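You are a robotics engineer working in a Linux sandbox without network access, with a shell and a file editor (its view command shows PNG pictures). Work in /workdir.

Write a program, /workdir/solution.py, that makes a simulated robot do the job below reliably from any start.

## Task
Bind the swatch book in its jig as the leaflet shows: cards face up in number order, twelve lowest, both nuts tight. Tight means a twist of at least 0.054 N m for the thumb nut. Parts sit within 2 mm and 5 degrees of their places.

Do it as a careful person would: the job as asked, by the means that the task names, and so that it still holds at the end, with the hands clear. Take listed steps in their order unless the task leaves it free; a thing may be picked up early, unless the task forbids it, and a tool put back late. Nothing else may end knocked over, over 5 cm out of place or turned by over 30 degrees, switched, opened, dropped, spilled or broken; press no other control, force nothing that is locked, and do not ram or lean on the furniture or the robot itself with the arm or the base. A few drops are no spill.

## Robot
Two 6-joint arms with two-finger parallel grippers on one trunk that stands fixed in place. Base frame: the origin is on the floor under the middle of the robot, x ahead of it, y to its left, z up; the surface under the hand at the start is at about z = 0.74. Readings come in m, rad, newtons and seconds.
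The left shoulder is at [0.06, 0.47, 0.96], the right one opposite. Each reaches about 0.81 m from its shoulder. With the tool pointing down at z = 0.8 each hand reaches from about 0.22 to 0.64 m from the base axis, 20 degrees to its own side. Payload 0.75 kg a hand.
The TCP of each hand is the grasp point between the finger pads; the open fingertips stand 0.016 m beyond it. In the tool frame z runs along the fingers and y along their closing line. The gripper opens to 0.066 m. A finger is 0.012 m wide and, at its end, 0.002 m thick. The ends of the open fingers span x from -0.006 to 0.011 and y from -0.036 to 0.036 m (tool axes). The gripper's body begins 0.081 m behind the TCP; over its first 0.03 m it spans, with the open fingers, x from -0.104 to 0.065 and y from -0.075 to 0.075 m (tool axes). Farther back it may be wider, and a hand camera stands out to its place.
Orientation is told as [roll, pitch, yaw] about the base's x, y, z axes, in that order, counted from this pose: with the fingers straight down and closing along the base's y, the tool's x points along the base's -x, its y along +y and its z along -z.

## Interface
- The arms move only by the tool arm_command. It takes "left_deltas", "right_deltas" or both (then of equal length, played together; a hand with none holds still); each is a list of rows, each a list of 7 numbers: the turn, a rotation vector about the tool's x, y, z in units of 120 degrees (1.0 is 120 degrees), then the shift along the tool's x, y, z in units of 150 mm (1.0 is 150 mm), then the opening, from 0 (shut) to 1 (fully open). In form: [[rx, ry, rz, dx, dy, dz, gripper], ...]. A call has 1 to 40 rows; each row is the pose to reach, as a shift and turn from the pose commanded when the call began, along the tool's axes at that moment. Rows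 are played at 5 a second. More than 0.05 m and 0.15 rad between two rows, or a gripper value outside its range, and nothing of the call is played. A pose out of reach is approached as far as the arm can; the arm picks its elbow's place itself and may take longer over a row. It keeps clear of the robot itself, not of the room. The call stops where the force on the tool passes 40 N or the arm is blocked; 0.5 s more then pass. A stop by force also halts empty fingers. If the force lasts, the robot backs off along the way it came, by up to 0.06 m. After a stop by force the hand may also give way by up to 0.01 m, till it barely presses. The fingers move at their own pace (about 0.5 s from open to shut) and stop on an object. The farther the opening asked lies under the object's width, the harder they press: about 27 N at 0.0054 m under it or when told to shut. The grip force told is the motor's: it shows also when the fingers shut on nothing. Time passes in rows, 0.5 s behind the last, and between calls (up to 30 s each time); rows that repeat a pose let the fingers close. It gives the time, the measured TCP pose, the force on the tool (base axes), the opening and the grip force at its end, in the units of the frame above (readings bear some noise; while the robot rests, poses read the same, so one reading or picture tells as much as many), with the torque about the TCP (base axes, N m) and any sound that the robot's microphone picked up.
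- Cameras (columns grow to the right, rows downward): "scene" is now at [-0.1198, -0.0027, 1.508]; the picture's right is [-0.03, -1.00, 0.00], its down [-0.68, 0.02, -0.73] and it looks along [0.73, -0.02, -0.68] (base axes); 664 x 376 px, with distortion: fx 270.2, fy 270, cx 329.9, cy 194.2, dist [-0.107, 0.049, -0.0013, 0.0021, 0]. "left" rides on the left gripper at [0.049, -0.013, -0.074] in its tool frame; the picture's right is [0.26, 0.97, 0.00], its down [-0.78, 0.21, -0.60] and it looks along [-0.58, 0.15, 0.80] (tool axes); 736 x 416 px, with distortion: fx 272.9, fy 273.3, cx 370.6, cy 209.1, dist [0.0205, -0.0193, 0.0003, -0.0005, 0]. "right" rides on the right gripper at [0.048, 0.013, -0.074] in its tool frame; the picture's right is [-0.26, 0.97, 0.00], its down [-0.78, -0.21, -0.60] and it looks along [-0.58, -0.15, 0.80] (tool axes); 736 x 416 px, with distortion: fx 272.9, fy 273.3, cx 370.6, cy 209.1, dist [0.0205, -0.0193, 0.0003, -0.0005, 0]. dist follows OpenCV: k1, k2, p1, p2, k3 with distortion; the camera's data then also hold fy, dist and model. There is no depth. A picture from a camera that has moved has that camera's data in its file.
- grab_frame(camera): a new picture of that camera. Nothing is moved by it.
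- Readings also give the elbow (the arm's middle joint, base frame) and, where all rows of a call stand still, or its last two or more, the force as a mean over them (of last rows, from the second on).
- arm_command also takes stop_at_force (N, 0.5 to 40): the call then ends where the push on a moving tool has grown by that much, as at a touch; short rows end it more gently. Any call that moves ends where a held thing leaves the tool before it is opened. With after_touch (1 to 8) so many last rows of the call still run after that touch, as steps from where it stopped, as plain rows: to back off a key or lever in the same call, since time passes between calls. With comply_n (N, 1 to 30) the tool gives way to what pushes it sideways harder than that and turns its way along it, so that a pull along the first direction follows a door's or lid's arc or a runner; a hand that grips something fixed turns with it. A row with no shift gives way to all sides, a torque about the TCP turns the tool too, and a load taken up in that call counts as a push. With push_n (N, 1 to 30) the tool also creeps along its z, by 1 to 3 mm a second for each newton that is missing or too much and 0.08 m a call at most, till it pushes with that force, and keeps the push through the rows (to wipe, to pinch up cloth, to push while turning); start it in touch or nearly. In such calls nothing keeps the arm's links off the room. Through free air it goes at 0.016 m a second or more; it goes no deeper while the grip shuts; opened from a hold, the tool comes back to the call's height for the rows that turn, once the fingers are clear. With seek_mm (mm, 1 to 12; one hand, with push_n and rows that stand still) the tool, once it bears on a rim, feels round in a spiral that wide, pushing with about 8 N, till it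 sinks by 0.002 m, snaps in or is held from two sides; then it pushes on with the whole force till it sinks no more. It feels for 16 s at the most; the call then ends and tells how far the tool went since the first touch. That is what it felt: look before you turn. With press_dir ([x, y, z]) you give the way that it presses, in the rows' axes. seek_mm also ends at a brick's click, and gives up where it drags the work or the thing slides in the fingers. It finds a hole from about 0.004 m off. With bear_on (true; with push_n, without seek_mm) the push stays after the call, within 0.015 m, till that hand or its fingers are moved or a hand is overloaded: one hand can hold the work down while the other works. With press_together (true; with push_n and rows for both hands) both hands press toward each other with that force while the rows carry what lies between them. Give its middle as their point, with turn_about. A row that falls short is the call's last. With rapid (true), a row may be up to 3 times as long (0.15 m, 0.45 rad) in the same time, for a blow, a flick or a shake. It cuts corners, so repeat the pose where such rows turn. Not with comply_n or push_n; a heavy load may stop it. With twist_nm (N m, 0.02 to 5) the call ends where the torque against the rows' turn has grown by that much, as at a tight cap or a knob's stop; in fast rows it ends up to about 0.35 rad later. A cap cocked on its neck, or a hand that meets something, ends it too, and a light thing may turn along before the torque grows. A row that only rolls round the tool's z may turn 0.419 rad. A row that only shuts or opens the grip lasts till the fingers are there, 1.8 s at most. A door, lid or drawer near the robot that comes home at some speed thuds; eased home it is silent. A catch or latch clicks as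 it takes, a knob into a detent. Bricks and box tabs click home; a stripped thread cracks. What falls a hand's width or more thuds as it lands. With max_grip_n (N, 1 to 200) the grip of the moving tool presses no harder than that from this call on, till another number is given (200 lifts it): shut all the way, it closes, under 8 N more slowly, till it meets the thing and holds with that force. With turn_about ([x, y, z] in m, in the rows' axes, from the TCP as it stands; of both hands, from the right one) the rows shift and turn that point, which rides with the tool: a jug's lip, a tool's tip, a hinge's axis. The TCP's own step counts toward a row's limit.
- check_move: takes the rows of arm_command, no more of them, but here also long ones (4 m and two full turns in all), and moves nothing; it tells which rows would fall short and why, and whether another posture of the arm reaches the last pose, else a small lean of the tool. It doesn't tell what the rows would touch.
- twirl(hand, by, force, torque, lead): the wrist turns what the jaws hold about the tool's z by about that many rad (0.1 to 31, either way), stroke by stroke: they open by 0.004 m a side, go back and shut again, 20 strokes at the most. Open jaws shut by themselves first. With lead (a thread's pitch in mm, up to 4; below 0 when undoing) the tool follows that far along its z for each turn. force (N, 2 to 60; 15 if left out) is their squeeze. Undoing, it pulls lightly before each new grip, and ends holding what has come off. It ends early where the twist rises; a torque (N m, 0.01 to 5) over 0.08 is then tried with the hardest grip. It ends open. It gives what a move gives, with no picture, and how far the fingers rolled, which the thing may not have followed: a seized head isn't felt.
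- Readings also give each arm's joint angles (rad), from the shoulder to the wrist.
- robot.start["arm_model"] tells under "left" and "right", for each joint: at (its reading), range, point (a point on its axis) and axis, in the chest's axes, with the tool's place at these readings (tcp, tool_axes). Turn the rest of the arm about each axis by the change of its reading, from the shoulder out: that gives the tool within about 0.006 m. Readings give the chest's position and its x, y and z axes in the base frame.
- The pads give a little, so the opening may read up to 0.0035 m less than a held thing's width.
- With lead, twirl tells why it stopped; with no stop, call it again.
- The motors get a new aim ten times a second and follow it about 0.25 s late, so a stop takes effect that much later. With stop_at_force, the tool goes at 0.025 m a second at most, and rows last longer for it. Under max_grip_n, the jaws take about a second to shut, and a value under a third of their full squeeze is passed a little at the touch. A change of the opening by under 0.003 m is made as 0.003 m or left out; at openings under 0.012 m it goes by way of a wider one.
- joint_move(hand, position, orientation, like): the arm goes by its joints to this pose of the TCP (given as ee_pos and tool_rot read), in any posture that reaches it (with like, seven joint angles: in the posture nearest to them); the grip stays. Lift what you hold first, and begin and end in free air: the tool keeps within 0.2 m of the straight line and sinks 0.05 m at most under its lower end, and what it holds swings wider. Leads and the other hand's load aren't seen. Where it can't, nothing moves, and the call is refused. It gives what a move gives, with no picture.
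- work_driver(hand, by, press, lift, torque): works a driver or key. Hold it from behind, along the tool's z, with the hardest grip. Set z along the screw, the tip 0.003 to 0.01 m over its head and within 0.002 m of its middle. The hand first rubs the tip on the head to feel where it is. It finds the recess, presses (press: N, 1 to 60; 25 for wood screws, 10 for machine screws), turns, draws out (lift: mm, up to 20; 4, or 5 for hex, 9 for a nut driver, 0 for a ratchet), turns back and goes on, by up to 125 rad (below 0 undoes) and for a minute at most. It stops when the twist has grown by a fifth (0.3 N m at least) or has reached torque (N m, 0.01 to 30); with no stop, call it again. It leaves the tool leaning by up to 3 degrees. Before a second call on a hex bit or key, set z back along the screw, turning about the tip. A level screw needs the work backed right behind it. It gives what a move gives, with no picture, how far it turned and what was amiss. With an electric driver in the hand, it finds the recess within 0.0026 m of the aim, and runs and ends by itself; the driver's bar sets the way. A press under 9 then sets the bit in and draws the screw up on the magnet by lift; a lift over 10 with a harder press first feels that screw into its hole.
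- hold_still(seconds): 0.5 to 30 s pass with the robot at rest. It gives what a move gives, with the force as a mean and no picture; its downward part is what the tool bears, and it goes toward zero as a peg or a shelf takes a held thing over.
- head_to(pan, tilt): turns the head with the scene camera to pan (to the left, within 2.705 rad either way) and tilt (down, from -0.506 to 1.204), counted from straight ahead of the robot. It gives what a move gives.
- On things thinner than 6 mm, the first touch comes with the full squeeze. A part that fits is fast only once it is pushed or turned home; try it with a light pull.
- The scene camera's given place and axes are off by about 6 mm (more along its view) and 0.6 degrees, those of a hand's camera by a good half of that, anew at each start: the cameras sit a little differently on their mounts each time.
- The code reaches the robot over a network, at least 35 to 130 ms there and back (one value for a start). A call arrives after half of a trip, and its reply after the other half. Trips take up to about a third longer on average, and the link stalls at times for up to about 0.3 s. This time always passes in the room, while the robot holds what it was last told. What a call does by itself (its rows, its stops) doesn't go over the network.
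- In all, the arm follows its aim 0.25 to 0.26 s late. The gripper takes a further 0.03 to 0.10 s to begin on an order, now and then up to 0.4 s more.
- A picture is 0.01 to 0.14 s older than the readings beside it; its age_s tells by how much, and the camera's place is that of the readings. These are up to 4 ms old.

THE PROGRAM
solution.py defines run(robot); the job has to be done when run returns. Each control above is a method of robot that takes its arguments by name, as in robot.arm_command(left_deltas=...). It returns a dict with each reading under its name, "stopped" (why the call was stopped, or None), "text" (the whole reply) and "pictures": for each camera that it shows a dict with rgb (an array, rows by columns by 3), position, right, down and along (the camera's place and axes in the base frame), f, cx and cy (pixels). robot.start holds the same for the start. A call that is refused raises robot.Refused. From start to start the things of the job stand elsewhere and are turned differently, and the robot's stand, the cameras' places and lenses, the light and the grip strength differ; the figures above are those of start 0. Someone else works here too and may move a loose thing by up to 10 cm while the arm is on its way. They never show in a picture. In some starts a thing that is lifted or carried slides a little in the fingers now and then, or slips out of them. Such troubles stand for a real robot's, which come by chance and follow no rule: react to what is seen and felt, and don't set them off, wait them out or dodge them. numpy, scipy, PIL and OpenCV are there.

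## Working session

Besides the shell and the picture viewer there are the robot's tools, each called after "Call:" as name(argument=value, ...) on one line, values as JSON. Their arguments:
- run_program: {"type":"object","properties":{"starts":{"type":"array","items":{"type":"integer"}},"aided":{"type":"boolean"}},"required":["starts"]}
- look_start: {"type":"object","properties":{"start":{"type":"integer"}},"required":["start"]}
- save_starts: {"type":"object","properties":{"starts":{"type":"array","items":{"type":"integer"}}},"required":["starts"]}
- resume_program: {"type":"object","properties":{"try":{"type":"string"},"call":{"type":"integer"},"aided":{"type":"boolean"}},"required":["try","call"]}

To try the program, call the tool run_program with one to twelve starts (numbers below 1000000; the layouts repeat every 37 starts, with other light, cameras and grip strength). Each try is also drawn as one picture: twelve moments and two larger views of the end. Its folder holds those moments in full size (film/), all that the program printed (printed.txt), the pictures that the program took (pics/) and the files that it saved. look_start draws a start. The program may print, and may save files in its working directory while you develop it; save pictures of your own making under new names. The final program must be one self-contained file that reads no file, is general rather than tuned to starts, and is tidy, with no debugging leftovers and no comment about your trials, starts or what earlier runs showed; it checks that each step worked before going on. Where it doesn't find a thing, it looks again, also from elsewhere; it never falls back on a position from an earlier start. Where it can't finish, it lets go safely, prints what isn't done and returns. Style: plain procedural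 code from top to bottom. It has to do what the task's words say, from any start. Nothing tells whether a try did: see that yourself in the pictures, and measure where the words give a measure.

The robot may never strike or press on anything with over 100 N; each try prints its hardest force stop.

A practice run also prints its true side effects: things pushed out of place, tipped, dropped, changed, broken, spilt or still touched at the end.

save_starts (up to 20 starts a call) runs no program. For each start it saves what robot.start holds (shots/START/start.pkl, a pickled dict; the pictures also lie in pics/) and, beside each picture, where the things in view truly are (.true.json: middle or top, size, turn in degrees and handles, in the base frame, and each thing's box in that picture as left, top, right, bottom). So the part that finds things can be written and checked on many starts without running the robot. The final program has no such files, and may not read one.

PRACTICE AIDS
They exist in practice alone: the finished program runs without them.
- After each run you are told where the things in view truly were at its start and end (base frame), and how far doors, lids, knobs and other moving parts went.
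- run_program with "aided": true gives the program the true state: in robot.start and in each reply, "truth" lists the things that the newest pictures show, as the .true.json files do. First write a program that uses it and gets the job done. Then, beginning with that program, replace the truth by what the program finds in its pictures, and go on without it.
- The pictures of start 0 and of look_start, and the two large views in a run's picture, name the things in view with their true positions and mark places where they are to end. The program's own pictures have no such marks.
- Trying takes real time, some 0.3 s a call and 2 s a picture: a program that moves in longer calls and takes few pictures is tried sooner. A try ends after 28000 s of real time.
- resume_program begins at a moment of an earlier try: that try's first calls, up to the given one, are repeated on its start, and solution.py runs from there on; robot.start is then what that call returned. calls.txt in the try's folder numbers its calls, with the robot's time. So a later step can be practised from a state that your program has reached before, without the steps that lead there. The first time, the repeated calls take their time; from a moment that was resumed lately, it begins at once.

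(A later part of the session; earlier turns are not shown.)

```bash
cd /workdir && cat src/h_hand.py src/i_job.py
```

```text
# ---------------------------------------------------------------- handling

def fit_in_hand(job, arm):
    """Measure how the hand holds its thing.  Gives the view, with the thing masked out."""
    view, thing = hand_view(arm), arm.held
    fits = [fit_thing(job, [view], thing, arm.T @ arm.in_hand, NEAR, close=True)]
    if fits[0].score < 0.85:
        swings = [pose(TIP, turn((0, angle, 0))) @ pose(-TIP) for angle in np.array([-24, -12, 0, 12, 24]) * DEG]
        fits = ranked(fits + [fit_thing(job, [view], thing, arm.T @ swing @ arm.in_hand, LOOSE, close=True) for swing in swings])
    if fits[0].score < 0.6:
        raise Trouble(f"the hand does not show the {thing.name} as it should")
    arm.in_hand = inv(arm.T) @ fits[0].T
    mask_out(view, apply(fits[0].T, corners_of(thing.shape)), 3)
    return view


def way_out(job, thing):
    """The shortest slide that brings a thing out from under others."""
    face = apply(thing.T, footprint(thing.shape))
    above = [other for other in job.things if other.shape in (CARD, FRONT) and other is not thing and other.T is not None]
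    below = [other for other in job.things if other not in above]
    for length, angle in itertools.product(np.arange(0, 60, 5) * MM, ALL_ROUND):
        slide = length * np.array([np.cos(angle), np.sin(angle), 0])
        if np.all(ground(job, face + slide, 1 * MM + 2 * MM * (length > 0), below) < face[:, 2] + 3 * MM):
            return slide
    return np.zeros(3)


def take_hold(job, thing, grasp):
    """Close the fingers on a thing."""
    arm, planned = grasp.arm, thing.T
    arm.grip = grasp.opening
    travel(job, arm, shifted(planned @ grasp.hand, z=HOVER))
    if thing not in job.boards:
        if not sight(job, hand_view(arm), thing):
            raise Trouble(f"the {thing.name} is not where it was")
        if off_by(planned @ grasp.hand, thing.T @ grasp.hand, finger_points(grasp.opening)[:9]) > 6 * MM:
            raise Moved(f"the {thing.name} lies a little differently")
    hand = thing.T @ grasp.hand
    creep(arm, shifted(hand, z=HOVER - 12 * MM), 5 * MM)
    settle(arm, shifted(hand, z=max(grasp.depth, 6 * MM) + 5 * MM))
    lower(arm, hand)
    set_grip(arm, 0, thing.shape.force)
    if not -4.5 * MM < arm.opening - grasp.width < 2.5 * MM:
        raise Trouble(f"the fingers have missed the {thing.name}")


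def pick(job, thing, grasp):
    arm = grasp.arm
    take_hold(job, thing, grasp)
    slide = way_out(job, thing)
    arm.held, arm.in_hand, arm.grasp = thing, inv(grasp.hand), grasp
    arm.in_hand[[0, 2], 3] = (inv(arm.T) @ thing.T)[[0, 2], 3]
    arm.origin, thing.T, hand = shifted(thing.T, *slide), None, arm.T
    if slide.any():
        creep(arm, shifted(hand, *slide[:2], 1 * MM), free=False)
    creep(arm, shifted(hand, *slide[:2], 15 * MM), 5 * MM, free=False)


def let_go(arm, rise=HOVER):
    """Open the fingers and draw them straight up."""
    if arm.held:
        arm.held.T, arm.held = arm.T @ arm.in_hand, None
    set_grip(arm, max(arm.grip, arm.opening + 10 * MM))
    creep(arm, shifted(arm.T, z=rise), 8 * MM, free=False)


def set_down(job, arm, spot):
    thing = arm.held
    travel(job, arm, shifted(spot @ inv(arm.in_hand), z=HOVER))
    fit_in_hand(job, arm)
    hand = spot @ inv(arm.in_hand)
    creep(arm, shifted(hand, z=20 * MM), 5 * MM)
    settle(arm, shifted(hand, z=8 * MM), 2 * MM)
    lower(arm, hand)
    let_go(arm)
    if not sight(job, hand_view(arm), thing):
        raise Trouble(f"the {thing.name} does not lie where it was put")


# ---------------------------------------------------------------- building the book

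def stack_height(job):
    return sum(thing.shape.thick for thing in job.things if thing.placed and thing.shape in (CARD, FRONT, BAR))


def seats(job, part):
    """The poses in which a part has its place in the book; for a nut, on the tip of a free post."""
    if part is job.back:
        return [job.jig.T @ pose(UP * (JIG_BED + THICK))]
    level = UP * (stack_height(job) + part.shape.thick)
    if part.shape is NUT:
        top = HOLES[sum(nut.placed for nut in job.nuts)] + UP * (POST_HEIGHT + NUT_HEIGHT)
        return [job.back.T @ level_pose(*top, yaw) for yaw in ALL_ROUND[::2]]
    if part.shape is BAR:
        return [job.back.T @ level_pose(*HOLES.mean(0) + level, yaw) for yaw in (0, np.pi)]
    return [job.back.T @ pose(level)]


def sight_posts(job, view):
    """Measure where the posts stand."""
    fit = fit_edges([view], posts_shape(stack_height(job)), job.back.T, np.r_[[4 * MM] * 2, 1 * MM, [0.2 * DEG] * 2, 1.5 * DEG], close=True)
    if fit.support < 0.6 or fit.seen < 0.4:
        raise Trouble("the posts are not where they were")
    job.back.T = level_pose(*fit.T[:3, 3], yaw_of(fit.T))


def take_aim(job, arm, seat, entry):
    """Look at the held part and at what it goes into, from beside and above its seat."""
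    part = arm.held
    hand = shifted(seat @ inv(arm.in_hand), z=entry + 22 * MM)
    target = apply(job.jig.T, (JIG_STRIPE[0], 0, 0)) if part is job.back else apply(job.back.T, HOLES.mean(0) + UP * POST_HEIGHT)
    local = apply(inv(hand), target)
    aside = np.sign((arm.shoulder - target) @ hand[:3, 1]) * (np.abs(apply(arm.in_hand, corners_of(part.shape))[:, 1]).max() + 30 * MM)
    step = hand[:3, :2] @ (local[0] - 30 * MM, local[1] + aside)
    travel(job, arm, shifted(hand, *step - hand[:3, 2] * step[2] / hand[2, 2]))
    view = fit_in_hand(job, arm)
    if part is not job.back:
        sight_posts(job, view)
    elif not sight(job, view, job.jig):
        raise Trouble("the jig is not where it was")


def line_up(arm, hand, points, tolerance):
    """Come down to just over a pose, with some points of the held part exactly over their places."""
    move(arm, shifted(hand, z=22 * MM), step=0.015)
    creep(arm, shifted(hand, z=13 * MM))
    creep(arm, shifted(hand, z=7 * MM))
    settle(arm, shifted(hand, z=3 * MM), tolerance, points, 10)


def insert(job, arm, which):
    """Lower the held part into the jig's pocket or onto the posts."""
    part = arm.held
    entry = JIG_WALLS - JIG_BED if part is job.back else POST_HEIGHT - stack_height(job)
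    marks = {BACK: corners_of(BACK), BAR: HOLES * (0, 1, 0)}.get(part.shape, HOLES)
    for _ in range(4):
        take_aim(job, arm, seats(job, part)[which], entry)
        hand, points = seats(job, part)[which] @ inv(arm.in_hand), apply(arm.in_hand, marks)
        line_up(arm, shifted(hand, z=entry), points, 1.2 * MM if part is job.back else 0.7 * MM)
        lower(arm, shifted(hand, z=entry - 5.5 * MM), 1.2 * MM)
        fit_in_hand(job, arm)
        if apply(arm.T @ arm.in_hand, marks)[:, 2].max() < seats(job, part)[which][2, 3] + entry - 2.5 * MM:
            break
        creep(arm, shifted(hand, z=entry + 15 * MM), 5 * MM, free=False)
    else:
        raise Trouble(f"the {part.name} does not go into its place")
    drop = max(0.0, arm.grasp.depth - part.shape.thick + 1 * MM) * (part is not job.back)
    lower(arm, shifted(hand, z=drop), 4 * MM)
    let_go(arm, max(HOVER, 10 * MM - arm.grasp.depth))
    part.T = seats(job, part)[which]
    if not sight(job, hand_view(arm), part) or not is_seated(job, part):
        raise Trouble(f"the {part.name} does not lie flat in its place")
    part.placed = True


def is_seated(job, part):
    corners = corners_of(part.shape)
    misses = [apply(part.T, corners) - apply(seat, corners) for seat in seats(job, part)]
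    return any(np.abs(miss[:, 2]).max() < 2.5 * MM and np.abs(miss).max() < 9 * MM for miss in misses)


def screw_on(job, arm, which):
    nut = arm.held
    take_aim(job, arm, seats(job, nut)[which], 0.0)
    hand, points = seats(job, nut)[which] @ inv(arm.in_hand), apply(arm.in_hand, -UP * NUT_HEIGHT)
    line_up(arm, hand, points, 0.6 * MM)
    lower(arm, shifted(hand, z=-3 * MM), 1.2 * MM)


# ---------------------------------------------------------------- the job

def board_pose(cards):
    """The pose of a board, from those of its cards that lie on one grid."""
    def on_grid(anchor):
        places = [inv(anchor) @ T for T in cards]
        return np.array([T[:2, 3] for T in places if abs(yaw_of(T)) < 3 * DEG
                         and np.abs(wrap(T[:2, 3] / SLOTS * 2 * np.pi) * SLOTS / (2 * np.pi)).max() < 7 * MM])

    anchor = max(cards, key=lambda T: len(on_grid(T)))
    middle = (on_grid(anchor).min(0) + on_grid(anchor).max(0)) / 2
    return level_pose(*apply(anchor, (*middle, 0))[:2], BOARD_TOP, np.median([yaw_of(T) for T in cards]))


def find_things(job):
    """Calibrate the arms on the cards and find all the other things."""
    places = survey(job.arms)
    for card in job.cards:
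        card.T = places.get(card.number)
    ys = np.sort([T[1, 3] for T in places.values()])
    gap = np.diff(ys).argmax()
    for board, side in zip(job.boards, (1, -1)):
        board.T = board_pose([T for T in places.values() if side * (T[1, 3] - ys[gap:gap + 2].mean()) > 0])
    search(job, [job.jig], (job.boards[0].T[:3, 3] + job.boards[1].T[:3, 3]) / 2)
    job.leaflet.T = level_pose(job.jig.T[0, 3] + 0.19, job.jig.T[1, 3], TABLE, np.pi / 2)
    search(job, [thing for thing in job.things if thing.T is None], job.boards[1].T[:3, 3])


def put_aside(job, thing, goals=None, leans=LEANS):
    """Move a part to a free spot; with goals, to one from which a new grasp takes it there."""
    yaws = [yaw_of(job.jig.T)] + [yaw_of(thing.T)] * (thing.shape is not NUT)
    handy = job.jig.T[:3, 3] if job.front.placed else nearer_arm(job, thing.T[:3, 3]).shoulder * (1, 0.6, 1) + (0.28, 0, 0)
    spots = [(cost + norm(spot[:2, 3] - handy[:2]) + 0.2 * k, spot) for k, yaw in enumerate(yaws)
             for cost, spot in free_spots(job, thing, yaw)]
    tried, choice, here = [], None, thing.T
    for _, spot in sorted(spots, key=lambda spot: spot[0]):
        if any(off_by(spot, other, HOLES) < 0.035 for other in tried + [here]) or len(tried) > 15:
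            continue
        tried.append(spot)
        ends = [spot @ level_pose(0, 0, 0, yaw) for yaw in {NUT: ALL_ROUND[::3], BAR: (0, np.pi)}.get(thing.shape, [0])]
        grasp = plan_grasp(job, thing, ends, landing=True)
        if grasp:
            thing.T = spot
            onward = goals is None or plan_grasp(job, thing, goals, leans)
            thing.T = here
            if onward or not choice:
                choice = grasp, ends[grasp.goal]
            if onward:
                break
    if not choice:
        raise Trouble(f"there is no way to take the {thing.name}")
    pick(job, thing, choice[0])
    set_down(job, choice[0].arm, choice[1])


def riders(job, host):
    """The loose things that lie on another."""
    return [thing for thing in job.parts if thing is not host and not thing.placed and thing.T[2, 3] > host.T[2, 3] + 2 * MM
            and inside(*apply(inv(host.T), thing.T[:3, 3])[:2], host.shape.box, 0.0 if host in job.boards else 8 * MM)]


def drag(job, thing, way):
    """Slide the jig or a board over the table.  Gives the arm and its poses before and after."""
    grasp = plan_grasp(job, thing, [shifted(thing.T, *way)])
    if not grasp:
        raise Trouble(f"there is no way to take the {thing.name}")
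    arm = grasp.arm
    take_hold(job, thing, grasp)
    start = arm.T
    shove(arm, shifted(start, *way))
    end = arm.T
    for other in riders(job, thing) + [thing]:
        other.T = shifted(other.T, *(end - start)[:2, 3])
    let_go(arm)
    return arm, start, end


def shove(arm, goal):
    """Move against a load, and lead the hand on by what that holds it back."""
    creep(arm, goal, 6 * MM, free=False)
    lag = np.clip((goal - arm.T)[:2, 3], -0.02, 0.02)
    creep(arm, shifted(goal, *lag), 4 * MM, free=False)
    move(arm, arm.T)


def jig_draw(job):
    """How far the jig must come toward the robot for both hands to lay cards and for one to stand over the posts."""
    for draw in np.arange(0, 0.16, 0.005):
        back = shifted(job.jig.T, x=-draw) @ pose(UP * (JIG_BED + THICK))
        laying = [back @ hand_pose((20 * MM, 0, 0.06), 0, (0, np.sign(arm.shoulder[1]) * 25 * DEG, 0)) for arm in job.arms]
        turning = [back @ hand_pose(hole + UP * 0.07, 0) for hole in HOLES]
        if all(stretch(arm, hand) < REACH - 0.015 for arm, hand in zip(job.arms, laying)) \
                and all(min(stretch(arm, hand) for arm in job.arms) < REACH - 0.012 for hand in turning):
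            break
    return draw


def draw_jig(job):
    draw = jig_draw(job)
    if draw > 8 * MM:
        lane = JIG_PLATE + np.array([-1, 1, -1, 1]) * 15 * MM + (0, 0, 0, draw)
        for thing in [job.bar, job.back] + job.nuts:
            if inside(*apply(inv(job.jig.T) @ thing.T, footprint(thing.shape)).T[:2], lane).any() and not riders_board(job, thing):
                persist(job, thing, put_aside, thing)
        drag(job, job.jig, (-draw, 0))
        locate(job, job.jig)


def riders_board(job, thing):
    return next((board for board in job.boards if thing in riders(job, board)), None)


def draw_board(job, board, part, goals):
    """Draw a board toward the robot until a part on it is in easy reach."""
    here = part.T
    for draw in np.arange(0.02, 0.081, 0.01):
        part.T = shifted(here, x=-draw)
        easy = any(option.cost < 2.5 and stretch(option.arm, part.T @ option.hand) < REACH - 0.012
                   for option in grasps(part, job.arms, LEANS))
        part.T = here
        if easy:
            break
    job.drags.append((board, *drag(job, board, (-draw, 0))))
    expected = part.T
    locate(job, part)
    slip = part.T @ inv(expected)
    for other in riders(job, board) + [board]:
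        if other is not part:
            other.T = level_pose(*slip[:2, 3], 0, yaw_of(slip)) @ other.T


def fit_part(job, part):
    """Take one step toward getting a part into the book."""
    for rider in riders(job, part):
        persist(job, rider, put_aside, rider)
    goals, leans = seats(job, part), [0.0] if part.shape is NUT else LEANS
    grasp, board = plan_grasp(job, part, goals, leans), riders_board(job, part)
    if part.shape in (CARD, FRONT) and board and (not grasp or grasp.cost > 5) and not any(board is d[0] for d in job.drags):
        draw_board(job, board, part, goals)
    elif not grasp:
        put_aside(job, part, goals, leans)
    else:
        pick(job, part, grasp)
        (screw_on if part.shape is NUT else insert)(job, grasp.arm, grasp.goal)


def free_hands(job):
    """Put back what a hand still holds, and draw the open hands up."""
    for arm in job.arms:
        thing = arm.held
        if thing and arm.opening > arm.grasp.width - 4.5 * MM:
            hand = arm.origin @ inv(arm.in_hand)
            travel(job, arm, shifted(hand, z=20 * MM))
            lower(arm, shifted(hand, z=1 * MM))
        if arm.grip == 0 or arm.T[2, 3] < FREE_AIR:
            let_go(arm)


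def persist(job, thing, step, *arguments):
    """Try a step with a thing until it works."""
    for attempts_left in range(4, -1, -1):
        try:
            return step(job, *arguments)
        except Trouble as trouble:
            if not attempts_left:
                raise
            if not isinstance(trouble, Moved):
                print(f"{trouble}; trying again")
                free_hands(job)
                locate(job, thing)


def make_job(robot):
    job = Record(arms=[make_arm(robot, side) for side in ("left", "right")], drags=[],
                 cards=[make_thing(f"card {number}", CARD, number=number) for number in range(12, 0, -1)],
                 back=make_thing("back cover", BACK), front=make_thing("front cover", FRONT), bar=make_thing("spine bar", BAR),
                 nuts=[make_thing(f"{which} nut", NUT) for which in ("first", "second")],
                 jig=make_thing("jig", JIG), leaflet=make_thing("leaflet", LEAFLET),
                 boards=[make_thing("left board", board_shape(RAILS)), make_thing("right board", board_shape(SHORT_RAILS))])
    job.parts = [job.back] + job.cards + [job.front, job.bar] + job.nuts
    job.things = job.parts + job.boards + [job.jig, job.leaflet]
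    return job
```

```bash
cd /workdir && cat dev.py main_dev.py build.sh res.sh lg.sh tr.sh show.py lay.py
```

```text
# dev hooks: record views, compare with truth, checkpoints
import sys,pickle,time,copy,traceback,inspect
sys.path.insert(0,'/workdir')
import book
from book import *
np.set_printoptions(precision=2,suppress=True,linewidth=200)
NAMES='lemon ochre orange scarlet rose violet ultramarine turquoise sap burnt slate lamp'.split()
VIEWS=[];TAG=[''];CALLS=[0];TR={};NOW=[0.0];CK={};T0=time.time()
def log(*a): print(f'[{CALLS[0]} {NOW[0]:.0f}s v{len(VIEWS)-1}]',*a,file=open('log.txt','a'))
def hook(name):
    def deco(f):
        old=getattr(book,name);new=lambda *a,**k:f(old,*a,**k);setattr(book,name,new);globals()[name]=new;return new
    return deco
@hook('hand_view')
def _(old,arm):
    v=old(arm)
    VIEWS.append(dict(side=arm.side,q=arm.q,T=v.T,tool=arm.T,opening=arm.opening,lens={k:x for k,x in v.lens.items() if k!='rgb'},png=cv2.imencode('.png',v.lens['rgb'])[1],free=cv2.imencode('.png',v.free)[1],t=arm.reply['t'],tag=inspect.stack()[2].function,marks=[]))
    return v
SH={k:getattr(book,k) for k in'CARD FRONT BACK BAR NUT JIG'.split()}
def shname(s): return next(k for k,v in SH.items() if v is s)
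def desc(T): return f'{T[:3,3]*1e3-(0,0,740)} y{np.degrees(yaw_of(T)):.1f} t{np.degrees(tilt_of(T)):.1f}'
def tru(thing):
    t=TR.get(NAMES[thing.number-1] if thing.number else {'jig':'binding'}.get(thing.name,thing.name.split()[0]))
    return f" true {np.array(t['centre'])*1e3-(0,0,740)} y{(t['yaw']+360)%360-180:.1f} t{t.get('tilt')}" if t else ''
BEST=[None]
@hook('fit_thing')
def _(old,job,views,thing,*a,**k):
    f=old(job,views,thing,*a,**k)
    if BEST[0] is None or f.score>=BEST[0].score: BEST[0]=f
    return f
def best(thing):
    f=BEST[0];BEST[0]=None
    if f is None: return 'none'
    VIEWS[-1]['marks'].append((shname(thing.shape),f.T));return f's{f.score:.2f}/{f.support:.2f}/{f.seen:.2f}'
@hook('sight')
def _(old,job,view,thing):
    BEST[0]=None;was=thing.T;r=old(job,view,thing);log('sight',thing.name,r,best(thing),desc(thing.T),'d',(thing.T-was)[:3,3]*1e3,tru(thing),swatch_colour(view,thing.T) if thing.number else '');return r
@hook('close_look')
def _(old,job,thing,*a):
    BEST[0]=None;r=old(job,thing,*a);log('close',thing.name,r,best(thing),desc(thing.T) if r else a,tru(thing));return r
@hook('fit_in_hand')
def _(old,job,arm):
    BEST[0]=None;was=arm.in_hand
    try: return old(job,arm)
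    finally: d=difference(arm.in_hand,was);log('inhand',best(arm.held),'d',d[:3]*1e3,np.degrees(d[3:]),f'open {arm.opening*1e3:.1f} F{arm.reply[arm.side+"_gripper_force"]}')
@hook('sight_posts')
def _(old,job,view):
    was=job.back.T;VIEWS[-1]['marks'].append((stack_height(job),was));old(job,view);VIEWS[-1]['marks'][-1]=(stack_height(job),job.back.T)
    log('posts d',(apply(job.back.T,HOLES.mean(0))-apply(was,HOLES.mean(0)))*1e3,f'y{np.degrees(yaw_of(job.back.T)):.1f}')
@hook('settle')
def _(old,arm,goal,tol=1.5e-3,points=TIP,tries=6):
    c=CALLS[0];r=old(arm,goal,tol,points,tries)
    if tol<1.3e-3: log(f'settle {CALLS[0]-c} calls',(apply(arm.T,points)-apply(goal,points)).reshape(-1,3).mean(0)*1e3)
    return r
@hook('lower')
def _(old,arm,goal,*a):
    c=CALLS[0];old(arm,goal,*a)
    log(f'lower {CALLS[0]-c}',(apply(arm.T,TIP)-apply(goal,TIP))*1e3)
@hook('free_hands')
def _(old,job): log('TROUBLE',sys.exc_info()[1]);old(job)
@hook('take_hold')
def _(old,job,thing,g):
    log('TAKE',thing.name,g.arm.side,f'cost{g.cost:.1f} lean{np.degrees(tilt_of(g.hand)):.0f} at',apply(g.hand,TIP)*1e3,f'w{g.width*1e3:.0f} o{g.opening*1e3:.0f}');old(job,thing,g)
    log('held',(g.arm.T-thing.T@g.hand)[:3,3]*1e3,f'open {g.arm.opening*1e3:.1f}')
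def save(**k): pickle.dump(dict(views=VIEWS,ck=CK,truth=TR,**k),open('log.pkl','wb'))
def load_view(d):
    v=make_view(dict(d['lens'],rgb=cv2.imdecode(d['png'],1)),d['T']);v.free=cv2.imdecode(d['free'],0);v.tool=d['tool'];v.q=d['q'];v.opening=d['opening'];v.side=d['side'];v.tag=d.get('tag');v.marks=d.get('marks',[]);return v
def truth(r): return {t['name'].split()[0]:t for t in r.get('truth',[])}
def armstate(arm): return {k:copy.deepcopy(v) for k,v in vars(arm).items() if k not in('robot','reply','held','grasp','sightings','fingers')}
def checkpoint(job,name):
    CK[CALLS[0]]=dict(arms=[armstate(a) for a in job.arms],things={t.name:(t.T,t.placed) for t in job.things},
        held=[(a.held.name,{k:v for k,v in vars(a.grasp).items() if k!='arm'}) if a.held else None for a in job.arms],
        drags=[(b.name,a.side,s,e) for b,a,s,e in job.drags],more={k:v for k,v in vars(job).items() if isinstance(v,(np.ndarray,float,int))})
    log('CHECKPOINT',name,f'real {time.time()-T0:.0f}s')
def restore(robot,run,call,start=None):
    c=pickle.load(open(f'/workdir/runs/{run}/log.pkl','rb'))['ck'][call]
    r=Record(start=pickle.load(open('/workdir/shots/0/start.pkl','rb')));job=make_job(r);by={t.name:t for t in job.things}
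    for a,s,h in zip(job.arms,c['arms'],c['held']):
        vars(a).update(s);a.robot=robot;a.reply={'t':0}
        if h: a.held=by[h[0]];a.grasp=Record(arm=a,**h[1])
    for n,(T,p) in c['things'].items(): by[n].T,by[n].placed=T,p
    job.drags=[(by[b],job.arms[a=='right'],s,e) for b,a,s,e in c['drags']];vars(job).update(c['more']);CALLS[0]=call
    return job
def watch(robot):
    TR.update(truth(robot.start))
    for name in'arm_command grab_frame twirl hold_still joint_move'.split():
        def w(f):
            def g(**k):
                CALLS[0]+=1;r=f(**k);TR.update(truth(r));NOW[0]=r.get('t',NOW[0]);return r
            return g
        setattr(robot,name,w(getattr(robot,name)))

def failed():
    log(traceback.format_exc());print(traceback.format_exc().splitlines()[-1])
import sys,os
sys.path.insert(0,'/workdir')
from dev import *
RESUME=None
def run(robot):
    watch(robot);job=restore(robot,*RESUME) if RESUME else make_job(robot)
    try:
        if not RESUME:
            find_things(job);checkpoint(job,'found')
            draw_jig(job);checkpoint(job,'drawn')
        for part in job.parts[:-2]:
            while not part.placed:
                persist(job,part,fit_part,part)
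                checkpoint(job,part.name)
    except Exception:
        failed()
    finally:
        save()
cd /workdir; cat src/[a-z]_*.py | sed -e :a -e '/^\n*$/{$d;N;ba' -e '}' > book.py
sh build.sh; sed "s/^RESUME=None/RESUME=('$1',$2)/" main_dev.py > solution.py
# lg.sh run [from-pattern]
f=$(ls -d runs/$1*|head -1)/log.txt; grep -v '^ ' $f | sed -n "/${2:-CHECKPOINT found}/,\$p" | sed 's/  */ /g' | cut -c1-${3:-170}
# tr.sh run [before] [width]: the lines before each trouble
f=$(ls -d runs/$1*|head -1)/log.txt; grep -v '^ ' $f | grep -v CHECKPOINT | sed 's/  */ /g; s/ true .*//; s/stopped in row . (.* hand): //; s/; the commanded.*//' | grep -B${2:-3} --no-group-separator -E 'TROUBLE|Error|book.Trouble' | cut -c1-${3:-130}
# show.py run cols scale idx...   (views from log.pkl, with mask outline and fits); env CROP=x0,y0,x1,y1
from dev import *
import os
def outline(v,sc=1):
    im=cv2.resize(v.rgb.astype(np.uint8),None,fx=sc,fy=sc,interpolation=cv2.INTER_AREA if sc<1 else cv2.INTER_CUBIC)
    for s,T in getattr(v,'marks',[])*(not os.environ.get('PLAIN')):
        shape=SH[s] if isinstance(s,str) else posts_shape(s)
        for e in shape.edges(apply(inv(T),v.T[:3,3])):
            for u in project(v,apply(T,e[:,:3])): cv2.circle(im,tuple(((u+.5)*sc-.5).round().astype(int)),int(sc>=1),(0,255,0) if isinstance(s,str) else (255,0,255),-1)
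    return im
def grid(ims,cols,out):
    H=max(i.shape[0] for i in ims);W=max(i.shape[1] for i in ims);M=np.zeros(((len(ims)+cols-1)//cols*H,cols*W,3),np.uint8)
    for k,i in enumerate(ims): M[k//cols*H:k//cols*H+i.shape[0],k%cols*W:k%cols*W+i.shape[1]]=i
    cv2.imwrite(out,M[...,::-1])
if __name__=='__main__':
    L=pickle.load(open(f'runs/{sys.argv[1]}/log.pkl','rb'));cols=int(sys.argv[2]);sc=float(sys.argv[3]);ims=[]
    idx=[]
    for a in sys.argv[4:]: idx+=list(range(*map(int,a.split(':')))) if ':' in a else [int(a)]
    for k in idx:
        v=load_view(L['views'][k]);im=outline(v,sc)
        if os.environ.get('CROP'): a,b,c,d=(int(int(x)*sc) for x in os.environ['CROP'].split(','));im=im[b:d,a:c].copy()
        cv2.putText(im,f'{k} {v.side} {v.tag}',(4,im.shape[0]-6),0,.5,(255,0,255),1);ims.append(im)
    grid(ims,cols,'pics/m.png')
import json,numpy as np
for s in range(37):
    tr={}
    for c in('left','right','scene'): tr.update({t['name'].split()[0]:t for t in json.load(open(f'shots/{s}/pics/000_{c}.true.json'))['things']})
    f=lambda n:(f"({tr[n]['centre'][0]:.2f},{tr[n]['centre'][1]:.2f},{tr[n]['foot_top_z'][0]*1e3-740:.0f}) y{tr[n]['yaw']:.0f} t{tr[n]['tilt']} r{np.hypot(tr[n]['centre'][0]-.06,tr[n]['centre'][1]+.47):.2f}" if n in tr else '-')
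    print(s,'jig',tr['binding']['centre'][:2],'back',f('back'),'bar',f('spine'),[ (k,t['size']) for k,t in tr.items() if 'nut' in t['name']])
```

View /workdir/start0/pics/000_scene.png

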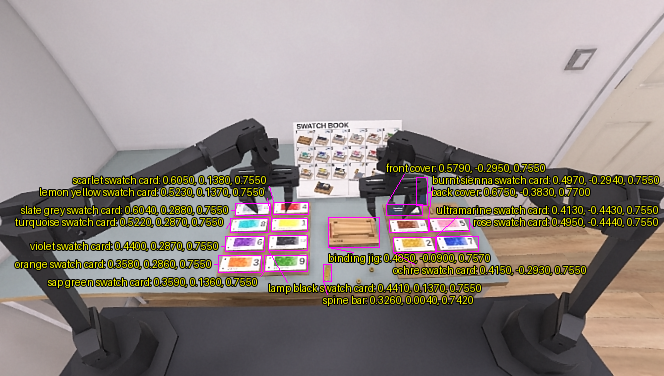

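```bash
cd /workdir && ls runs | tr '\n' ' ' && cat solution.py | head -60 && sh lg.sh 017_start27 "CHECKPOINT card 2" 150 | head -60
```

```text
002_start1 004_start0 005_start0 005_start4 006_start4 007_start4 008_start3 008_start4 009_start17 009_start19 009_start24 009_start25 009_start29 009_start36 010_start27 010_start4 011_start27 011_start4 012_start27 013_start27 014_start27 014_start4 015_start27 016_start27 017_start0 017_start17 017_start20 017_start27 018_start17 019_start17 020_start27 021_start27 022_start27 023_start27 024_start27 import sys,os
sys.path.insert(0,'/workdir')
from dev import *
def st(arm,tag=''):
    r=arm.reply;log(tag,'F',r['left_force'],'Mz',r['left_ft_torque'][2],'g',r['left_gripper_force'],arm.T[:3,3]*1e3-(0,0,740),f'j6 {np.degrees(arm.q[5]):.1f} lag {np.degrees(turn_vector((inv(read_pose(r,arm.side))@arm.aim)[:3,:3]))[2]:.2f}',[k for k in r if 'sound' in k or 'hear' in k])
def roll(arm,a):
    n=int(abs(a)/.41)+1
    take_reading(arm,arm.robot.arm_command(left_deltas=[[0,0,float(a*i/n/(120*DEG)),0,0,0,arm.grip/FULL_OPENING] for i in range(1,n+1)]))
    arm.aim=arm.aim@pose(R=turn(UP*a))
    if arm.reply['stopped']: log(arm.reply['stopped'])
def nutfit(job,arm,nut,T):
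    v=hand_view(arm);f=fit_edges([v],NUT,T,np.r_[2e-3,2e-3,.5e-3,.01,.01,.1],True);VIEWS[-1]['marks'].append(('NUT',f.T));log('nut',desc(f.T),f'{f.support:.2f}');return f.T
def run(robot):
    watch(robot);job=restore(robot,'021_start27',954);arm=job.arms[0];nut=arm.held
    try:
        for a in job.arms: take_reading(a,robot.start)
        lose_aim(arm);arm.grip=0
        take_reading(arm,robot.arm_command(left_deltas=[[0]*7],max_grip_n=200));st(arm,'begin')
        for k in range(13): roll(arm,.4);st(arm,arm.opening)
        take_reading(arm,robot.arm_command(left_deltas=[[0]*6+[.4]]));arm.grip=.026;hand_view(arm)
        roll(arm,-3);arm.grip=0
        take_reading(arm,robot.arm_command(left_deltas=[[0]*7],max_grip_n=200));st(arm,'again')
        for k in range(5): roll(arm,.15);st(arm,arm.opening)
        take_reading(arm,robot.arm_command(left_deltas=[[0]*6+[.4]]));arm.grip=.026;hand_view(arm)
        creep(arm,shifted(arm.T,z=.04),.008)
    except Exception:
        failed()
    finally:
        save()
[604 1087s v117] CHECKPOINT card 2 real 1136s
[604 1087s v117] TROUBLE there is no way to take the card 2
[608 1112s v119] close card 2 True s1.00/1.00/0.87 [ 408.8 -113.79 14.91] y87.5 t12.3 true [ 409. -114. 13.] y87.0 t12
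[608 1112s v119] TROUBLE there is no way to take the card 2
[612 1138s v121] close card 2 True s1.00/1.00/0.87 [ 408.55 -113.85 15.51] y87.5 t12.8 true [ 409. -114. 13.] y87.0 t12
[612 1138s v121] TAKE card 2 right cost7.4 lean30 at [-25. 0. -0.65] w56 o62
[614 1147s v122] sight card 2 True s1.00/1.00/0.93 [ 408.08 -113.69 15.75] y87.5 t12.2 d [-0.47 0.16 0.24] true [ 409. -114. 13.] y87.0 t12 [0.95 0.77
[623 1162s v122] lower 2 [ 2.88 -2.7 3.2 ]
[624 1163s v122] held [ 3.68 -1.59 2.96] open 55.3
[627 1168s v123] inhand s0.87/0.87/0.52 d [ 1.18 -0.21 0.45] [-0.1 0.86 0. ] open 55.3 F8.9
[627 1168s v123] posts d [ 0.24 -1.05 0.03] y92.7
[640 1190s v123] settle 10 calls [-0.08 2.26 11.6 ]
[642 1195s v123] lower 2 [1.81 1.84 9.14]
[643 1195s v124] inhand s0.99/0.99/0.52 d [-0.22 0.03 0.25] [-0.09 -0.51 0.07] open 55.3 F8.1
[646 1199s v125] inhand s0.95/0.95/0.54 d [-0.94 -0.06 1.41] [-0.6 -2.63 -0.12] open 55.3 F9.0
[646 1199s v125] posts d [-0.04 0.07 0.04] y92.6
[648 1202s v125] TROUBLE the right arm stopped: stopped in row 1 (right hand): the held thing left the tool; the commanded pose is now the measured on
[655 1218s v127] close card 2 True s0.98/0.98/0.97 [411.47 62.67 74.86] y98.8 t10.2 true [412. 63. 73.] y99.0 t10
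[655 1218s v127] TAKE card 2 left cost0.1 lean0 at [25. 0. -6.] w56 o66
[657 1223s v128] sight card 2 True s0.97/0.97/1.00 [411.58 62.58 74.78] y98.7 t10.3 d [ 0.11 -0.09 -0.09] true [412. 63. 73.] y99.0 t10 [0.79 0.63 0.2
[664 1232s v128] lower 1 [ 0.96 0.32 -2.64]
[665 1234s v128] held [ 1.12 -0.43 -3.67] open 55.4
[668 1237s v129] inhand s0.98/0.98/0.87 d [-0.33 -0.5 0.46] [ 0.84 -0.11 1.55] open 55.4 F9.0
[668 1237s v129] posts d [ 0.24 -0.53 -0.04] y92.6
[675 1245s v129] settle 4 calls [ 0.1 0.18 -0.43]
[677 1248s v129] lower 2 [ 0.75 -0.91 -0.51]
[678 1248s v130] inhand s0.96/0.96/0.87 d [0.08 0.13 3.65] [ 1.21 9.47 -0.4 ] open 55.4 F8.1
[681 1252s v131] inhand s0.97/0.97/0.87 d [ 0.02 0.05 -0.25] [-0.07 -0.52 -0.03] open 55.4 F8.2
[681 1252s v131] posts d [ 0.65 0.15 -0.02] y92.5
[687 1259s v131] settle 3 calls [-0.42 0.42 -0.21]
[688 1262s v131] lower 1 [ 0.41 0.17 -0.43]
[689 1262s v132] inhand s0.94/0.94/0.87 d [ 0. -0.01 -0.06] [ 0.08 0.07 -0.05] open 55.4 F7.9
[691 1264s v132] lower 2 [ 1.18 -0.68 5.37]
[694 1268s v133] sight card 2 True s0.91/0.91/0.98 [409.07 63.47 63.41] y92.9 t0.2 d [1.09 0.24 0.03] true [409. 64. 62.] y93.0 t0 [0.86 0.69 0.24]
[694 1268s v133] CHECKPOINT card 2 real 1388s
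[694 1268s v133] TAKE card 1 left cost0.2 lean0 at [25. 0. -6.] w56 o66
[696 1271s v134] sight card 1 True s1.00/1.00/0.97 [473.34 284.8 17.22] y93.2 t0.1 d [0. 0.05 0.22] true [474. 285. 15.] y93.0 t0 [0.95 0.92 0.15]
[700 1277s v134] lower 1 [ 0. -0.65 -0.09]
[701 1279s v134] held [ 0.69 -0.75 -0.89] open 55.4
[704 1283s v135] inhand s0.96/0.96/0.90 d [-0.55 0. 0.32] [ 0. -0.04 0.2 ] open 55.4 F8.3
[704 1283s v135] posts d [ 0.33 0.22 -0.01] y92.5
[711 1292s v135] settle 4 calls [ 0.43 0.37 -0.51]
[712 1294s v135] lower 1 [-0.53 -0.08 -0.25]
[713 1294s v136] inhand s0.92/0.92/0.89 d [-0.11 0.01 -0.02] [0.02 0.11 0.01] open 55.4 F8.1
[715 1296s v136] lower 2 [1.73 0.12 0.29]
[718 1299s v137] sight card 1 True s0.94/0.94/1.00 [410.21 63.6 66.29] y94.1 t0.2 d [ 1.93 0.16 -0.07] true [411. 64. 65.] y94.0 t0 [0.91 0.9 0.15]
[718 1299s v137] CHECKPOINT card 1 real 1425s
[718 1299s v137] TAKE front cover right cost3.2 lean20 at [-25. 0. -4.39] w56 o66
[721 1308s v138] sight front cover True s0.97/0.97/0.85 [ 540.53 -132.53 15.88] y87.4 t1.1 d [ 7.95 -1.27 1.14] true [ 541. -134. 15.] y87.0 t0 
[721 1308s v138] TAKE front cover right cost3.1 lean20 at [-25. 0. -4.39] w56 o66
[723 1310s v139] sight front cover True s1.00/1.00/0.86 [ 540.74 -132.17 15.79] y87.3 t1.0 d [ 0.21 0.36 -0.1 ] true [ 541. -134. 15.] y87.0 t0 
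[731 1320s v139] lower 1 [-3.34 0.83 -1.94]
[732 1322s v139] held [-3.52 2.16 -2.26] open 55.9
[735 1326s v140] inhand s0.99/0.99/0.67 d [1.67 0.25 1.63] [-1.44 -2.22 0.9 ] open 55.4 F8.4
[735 1326s v140] posts d [-0.94 0.82 0.08] y92.4
[744 1337s v140] settle 6 calls [ 0.64 -0.03 -0.15]
[745 1339s v140] lower 1 [ 1.01 -2.51 -1.84]
[746 1339s v141] inhand s0.99/0.99/0.67 d [ 0.73 -0.08 -2.54] [0.94 6.12 0.05] open 55.4 F8.7
[749 1343s v142] inhand s1.00/1.00/0.67 d [ 0.02 -0.02 -0.12] [0.06 0.35 0.04] open 55.4 F8.5
[749 1343s v142] posts d [-0.49 0.12 0.18] y92.5
```

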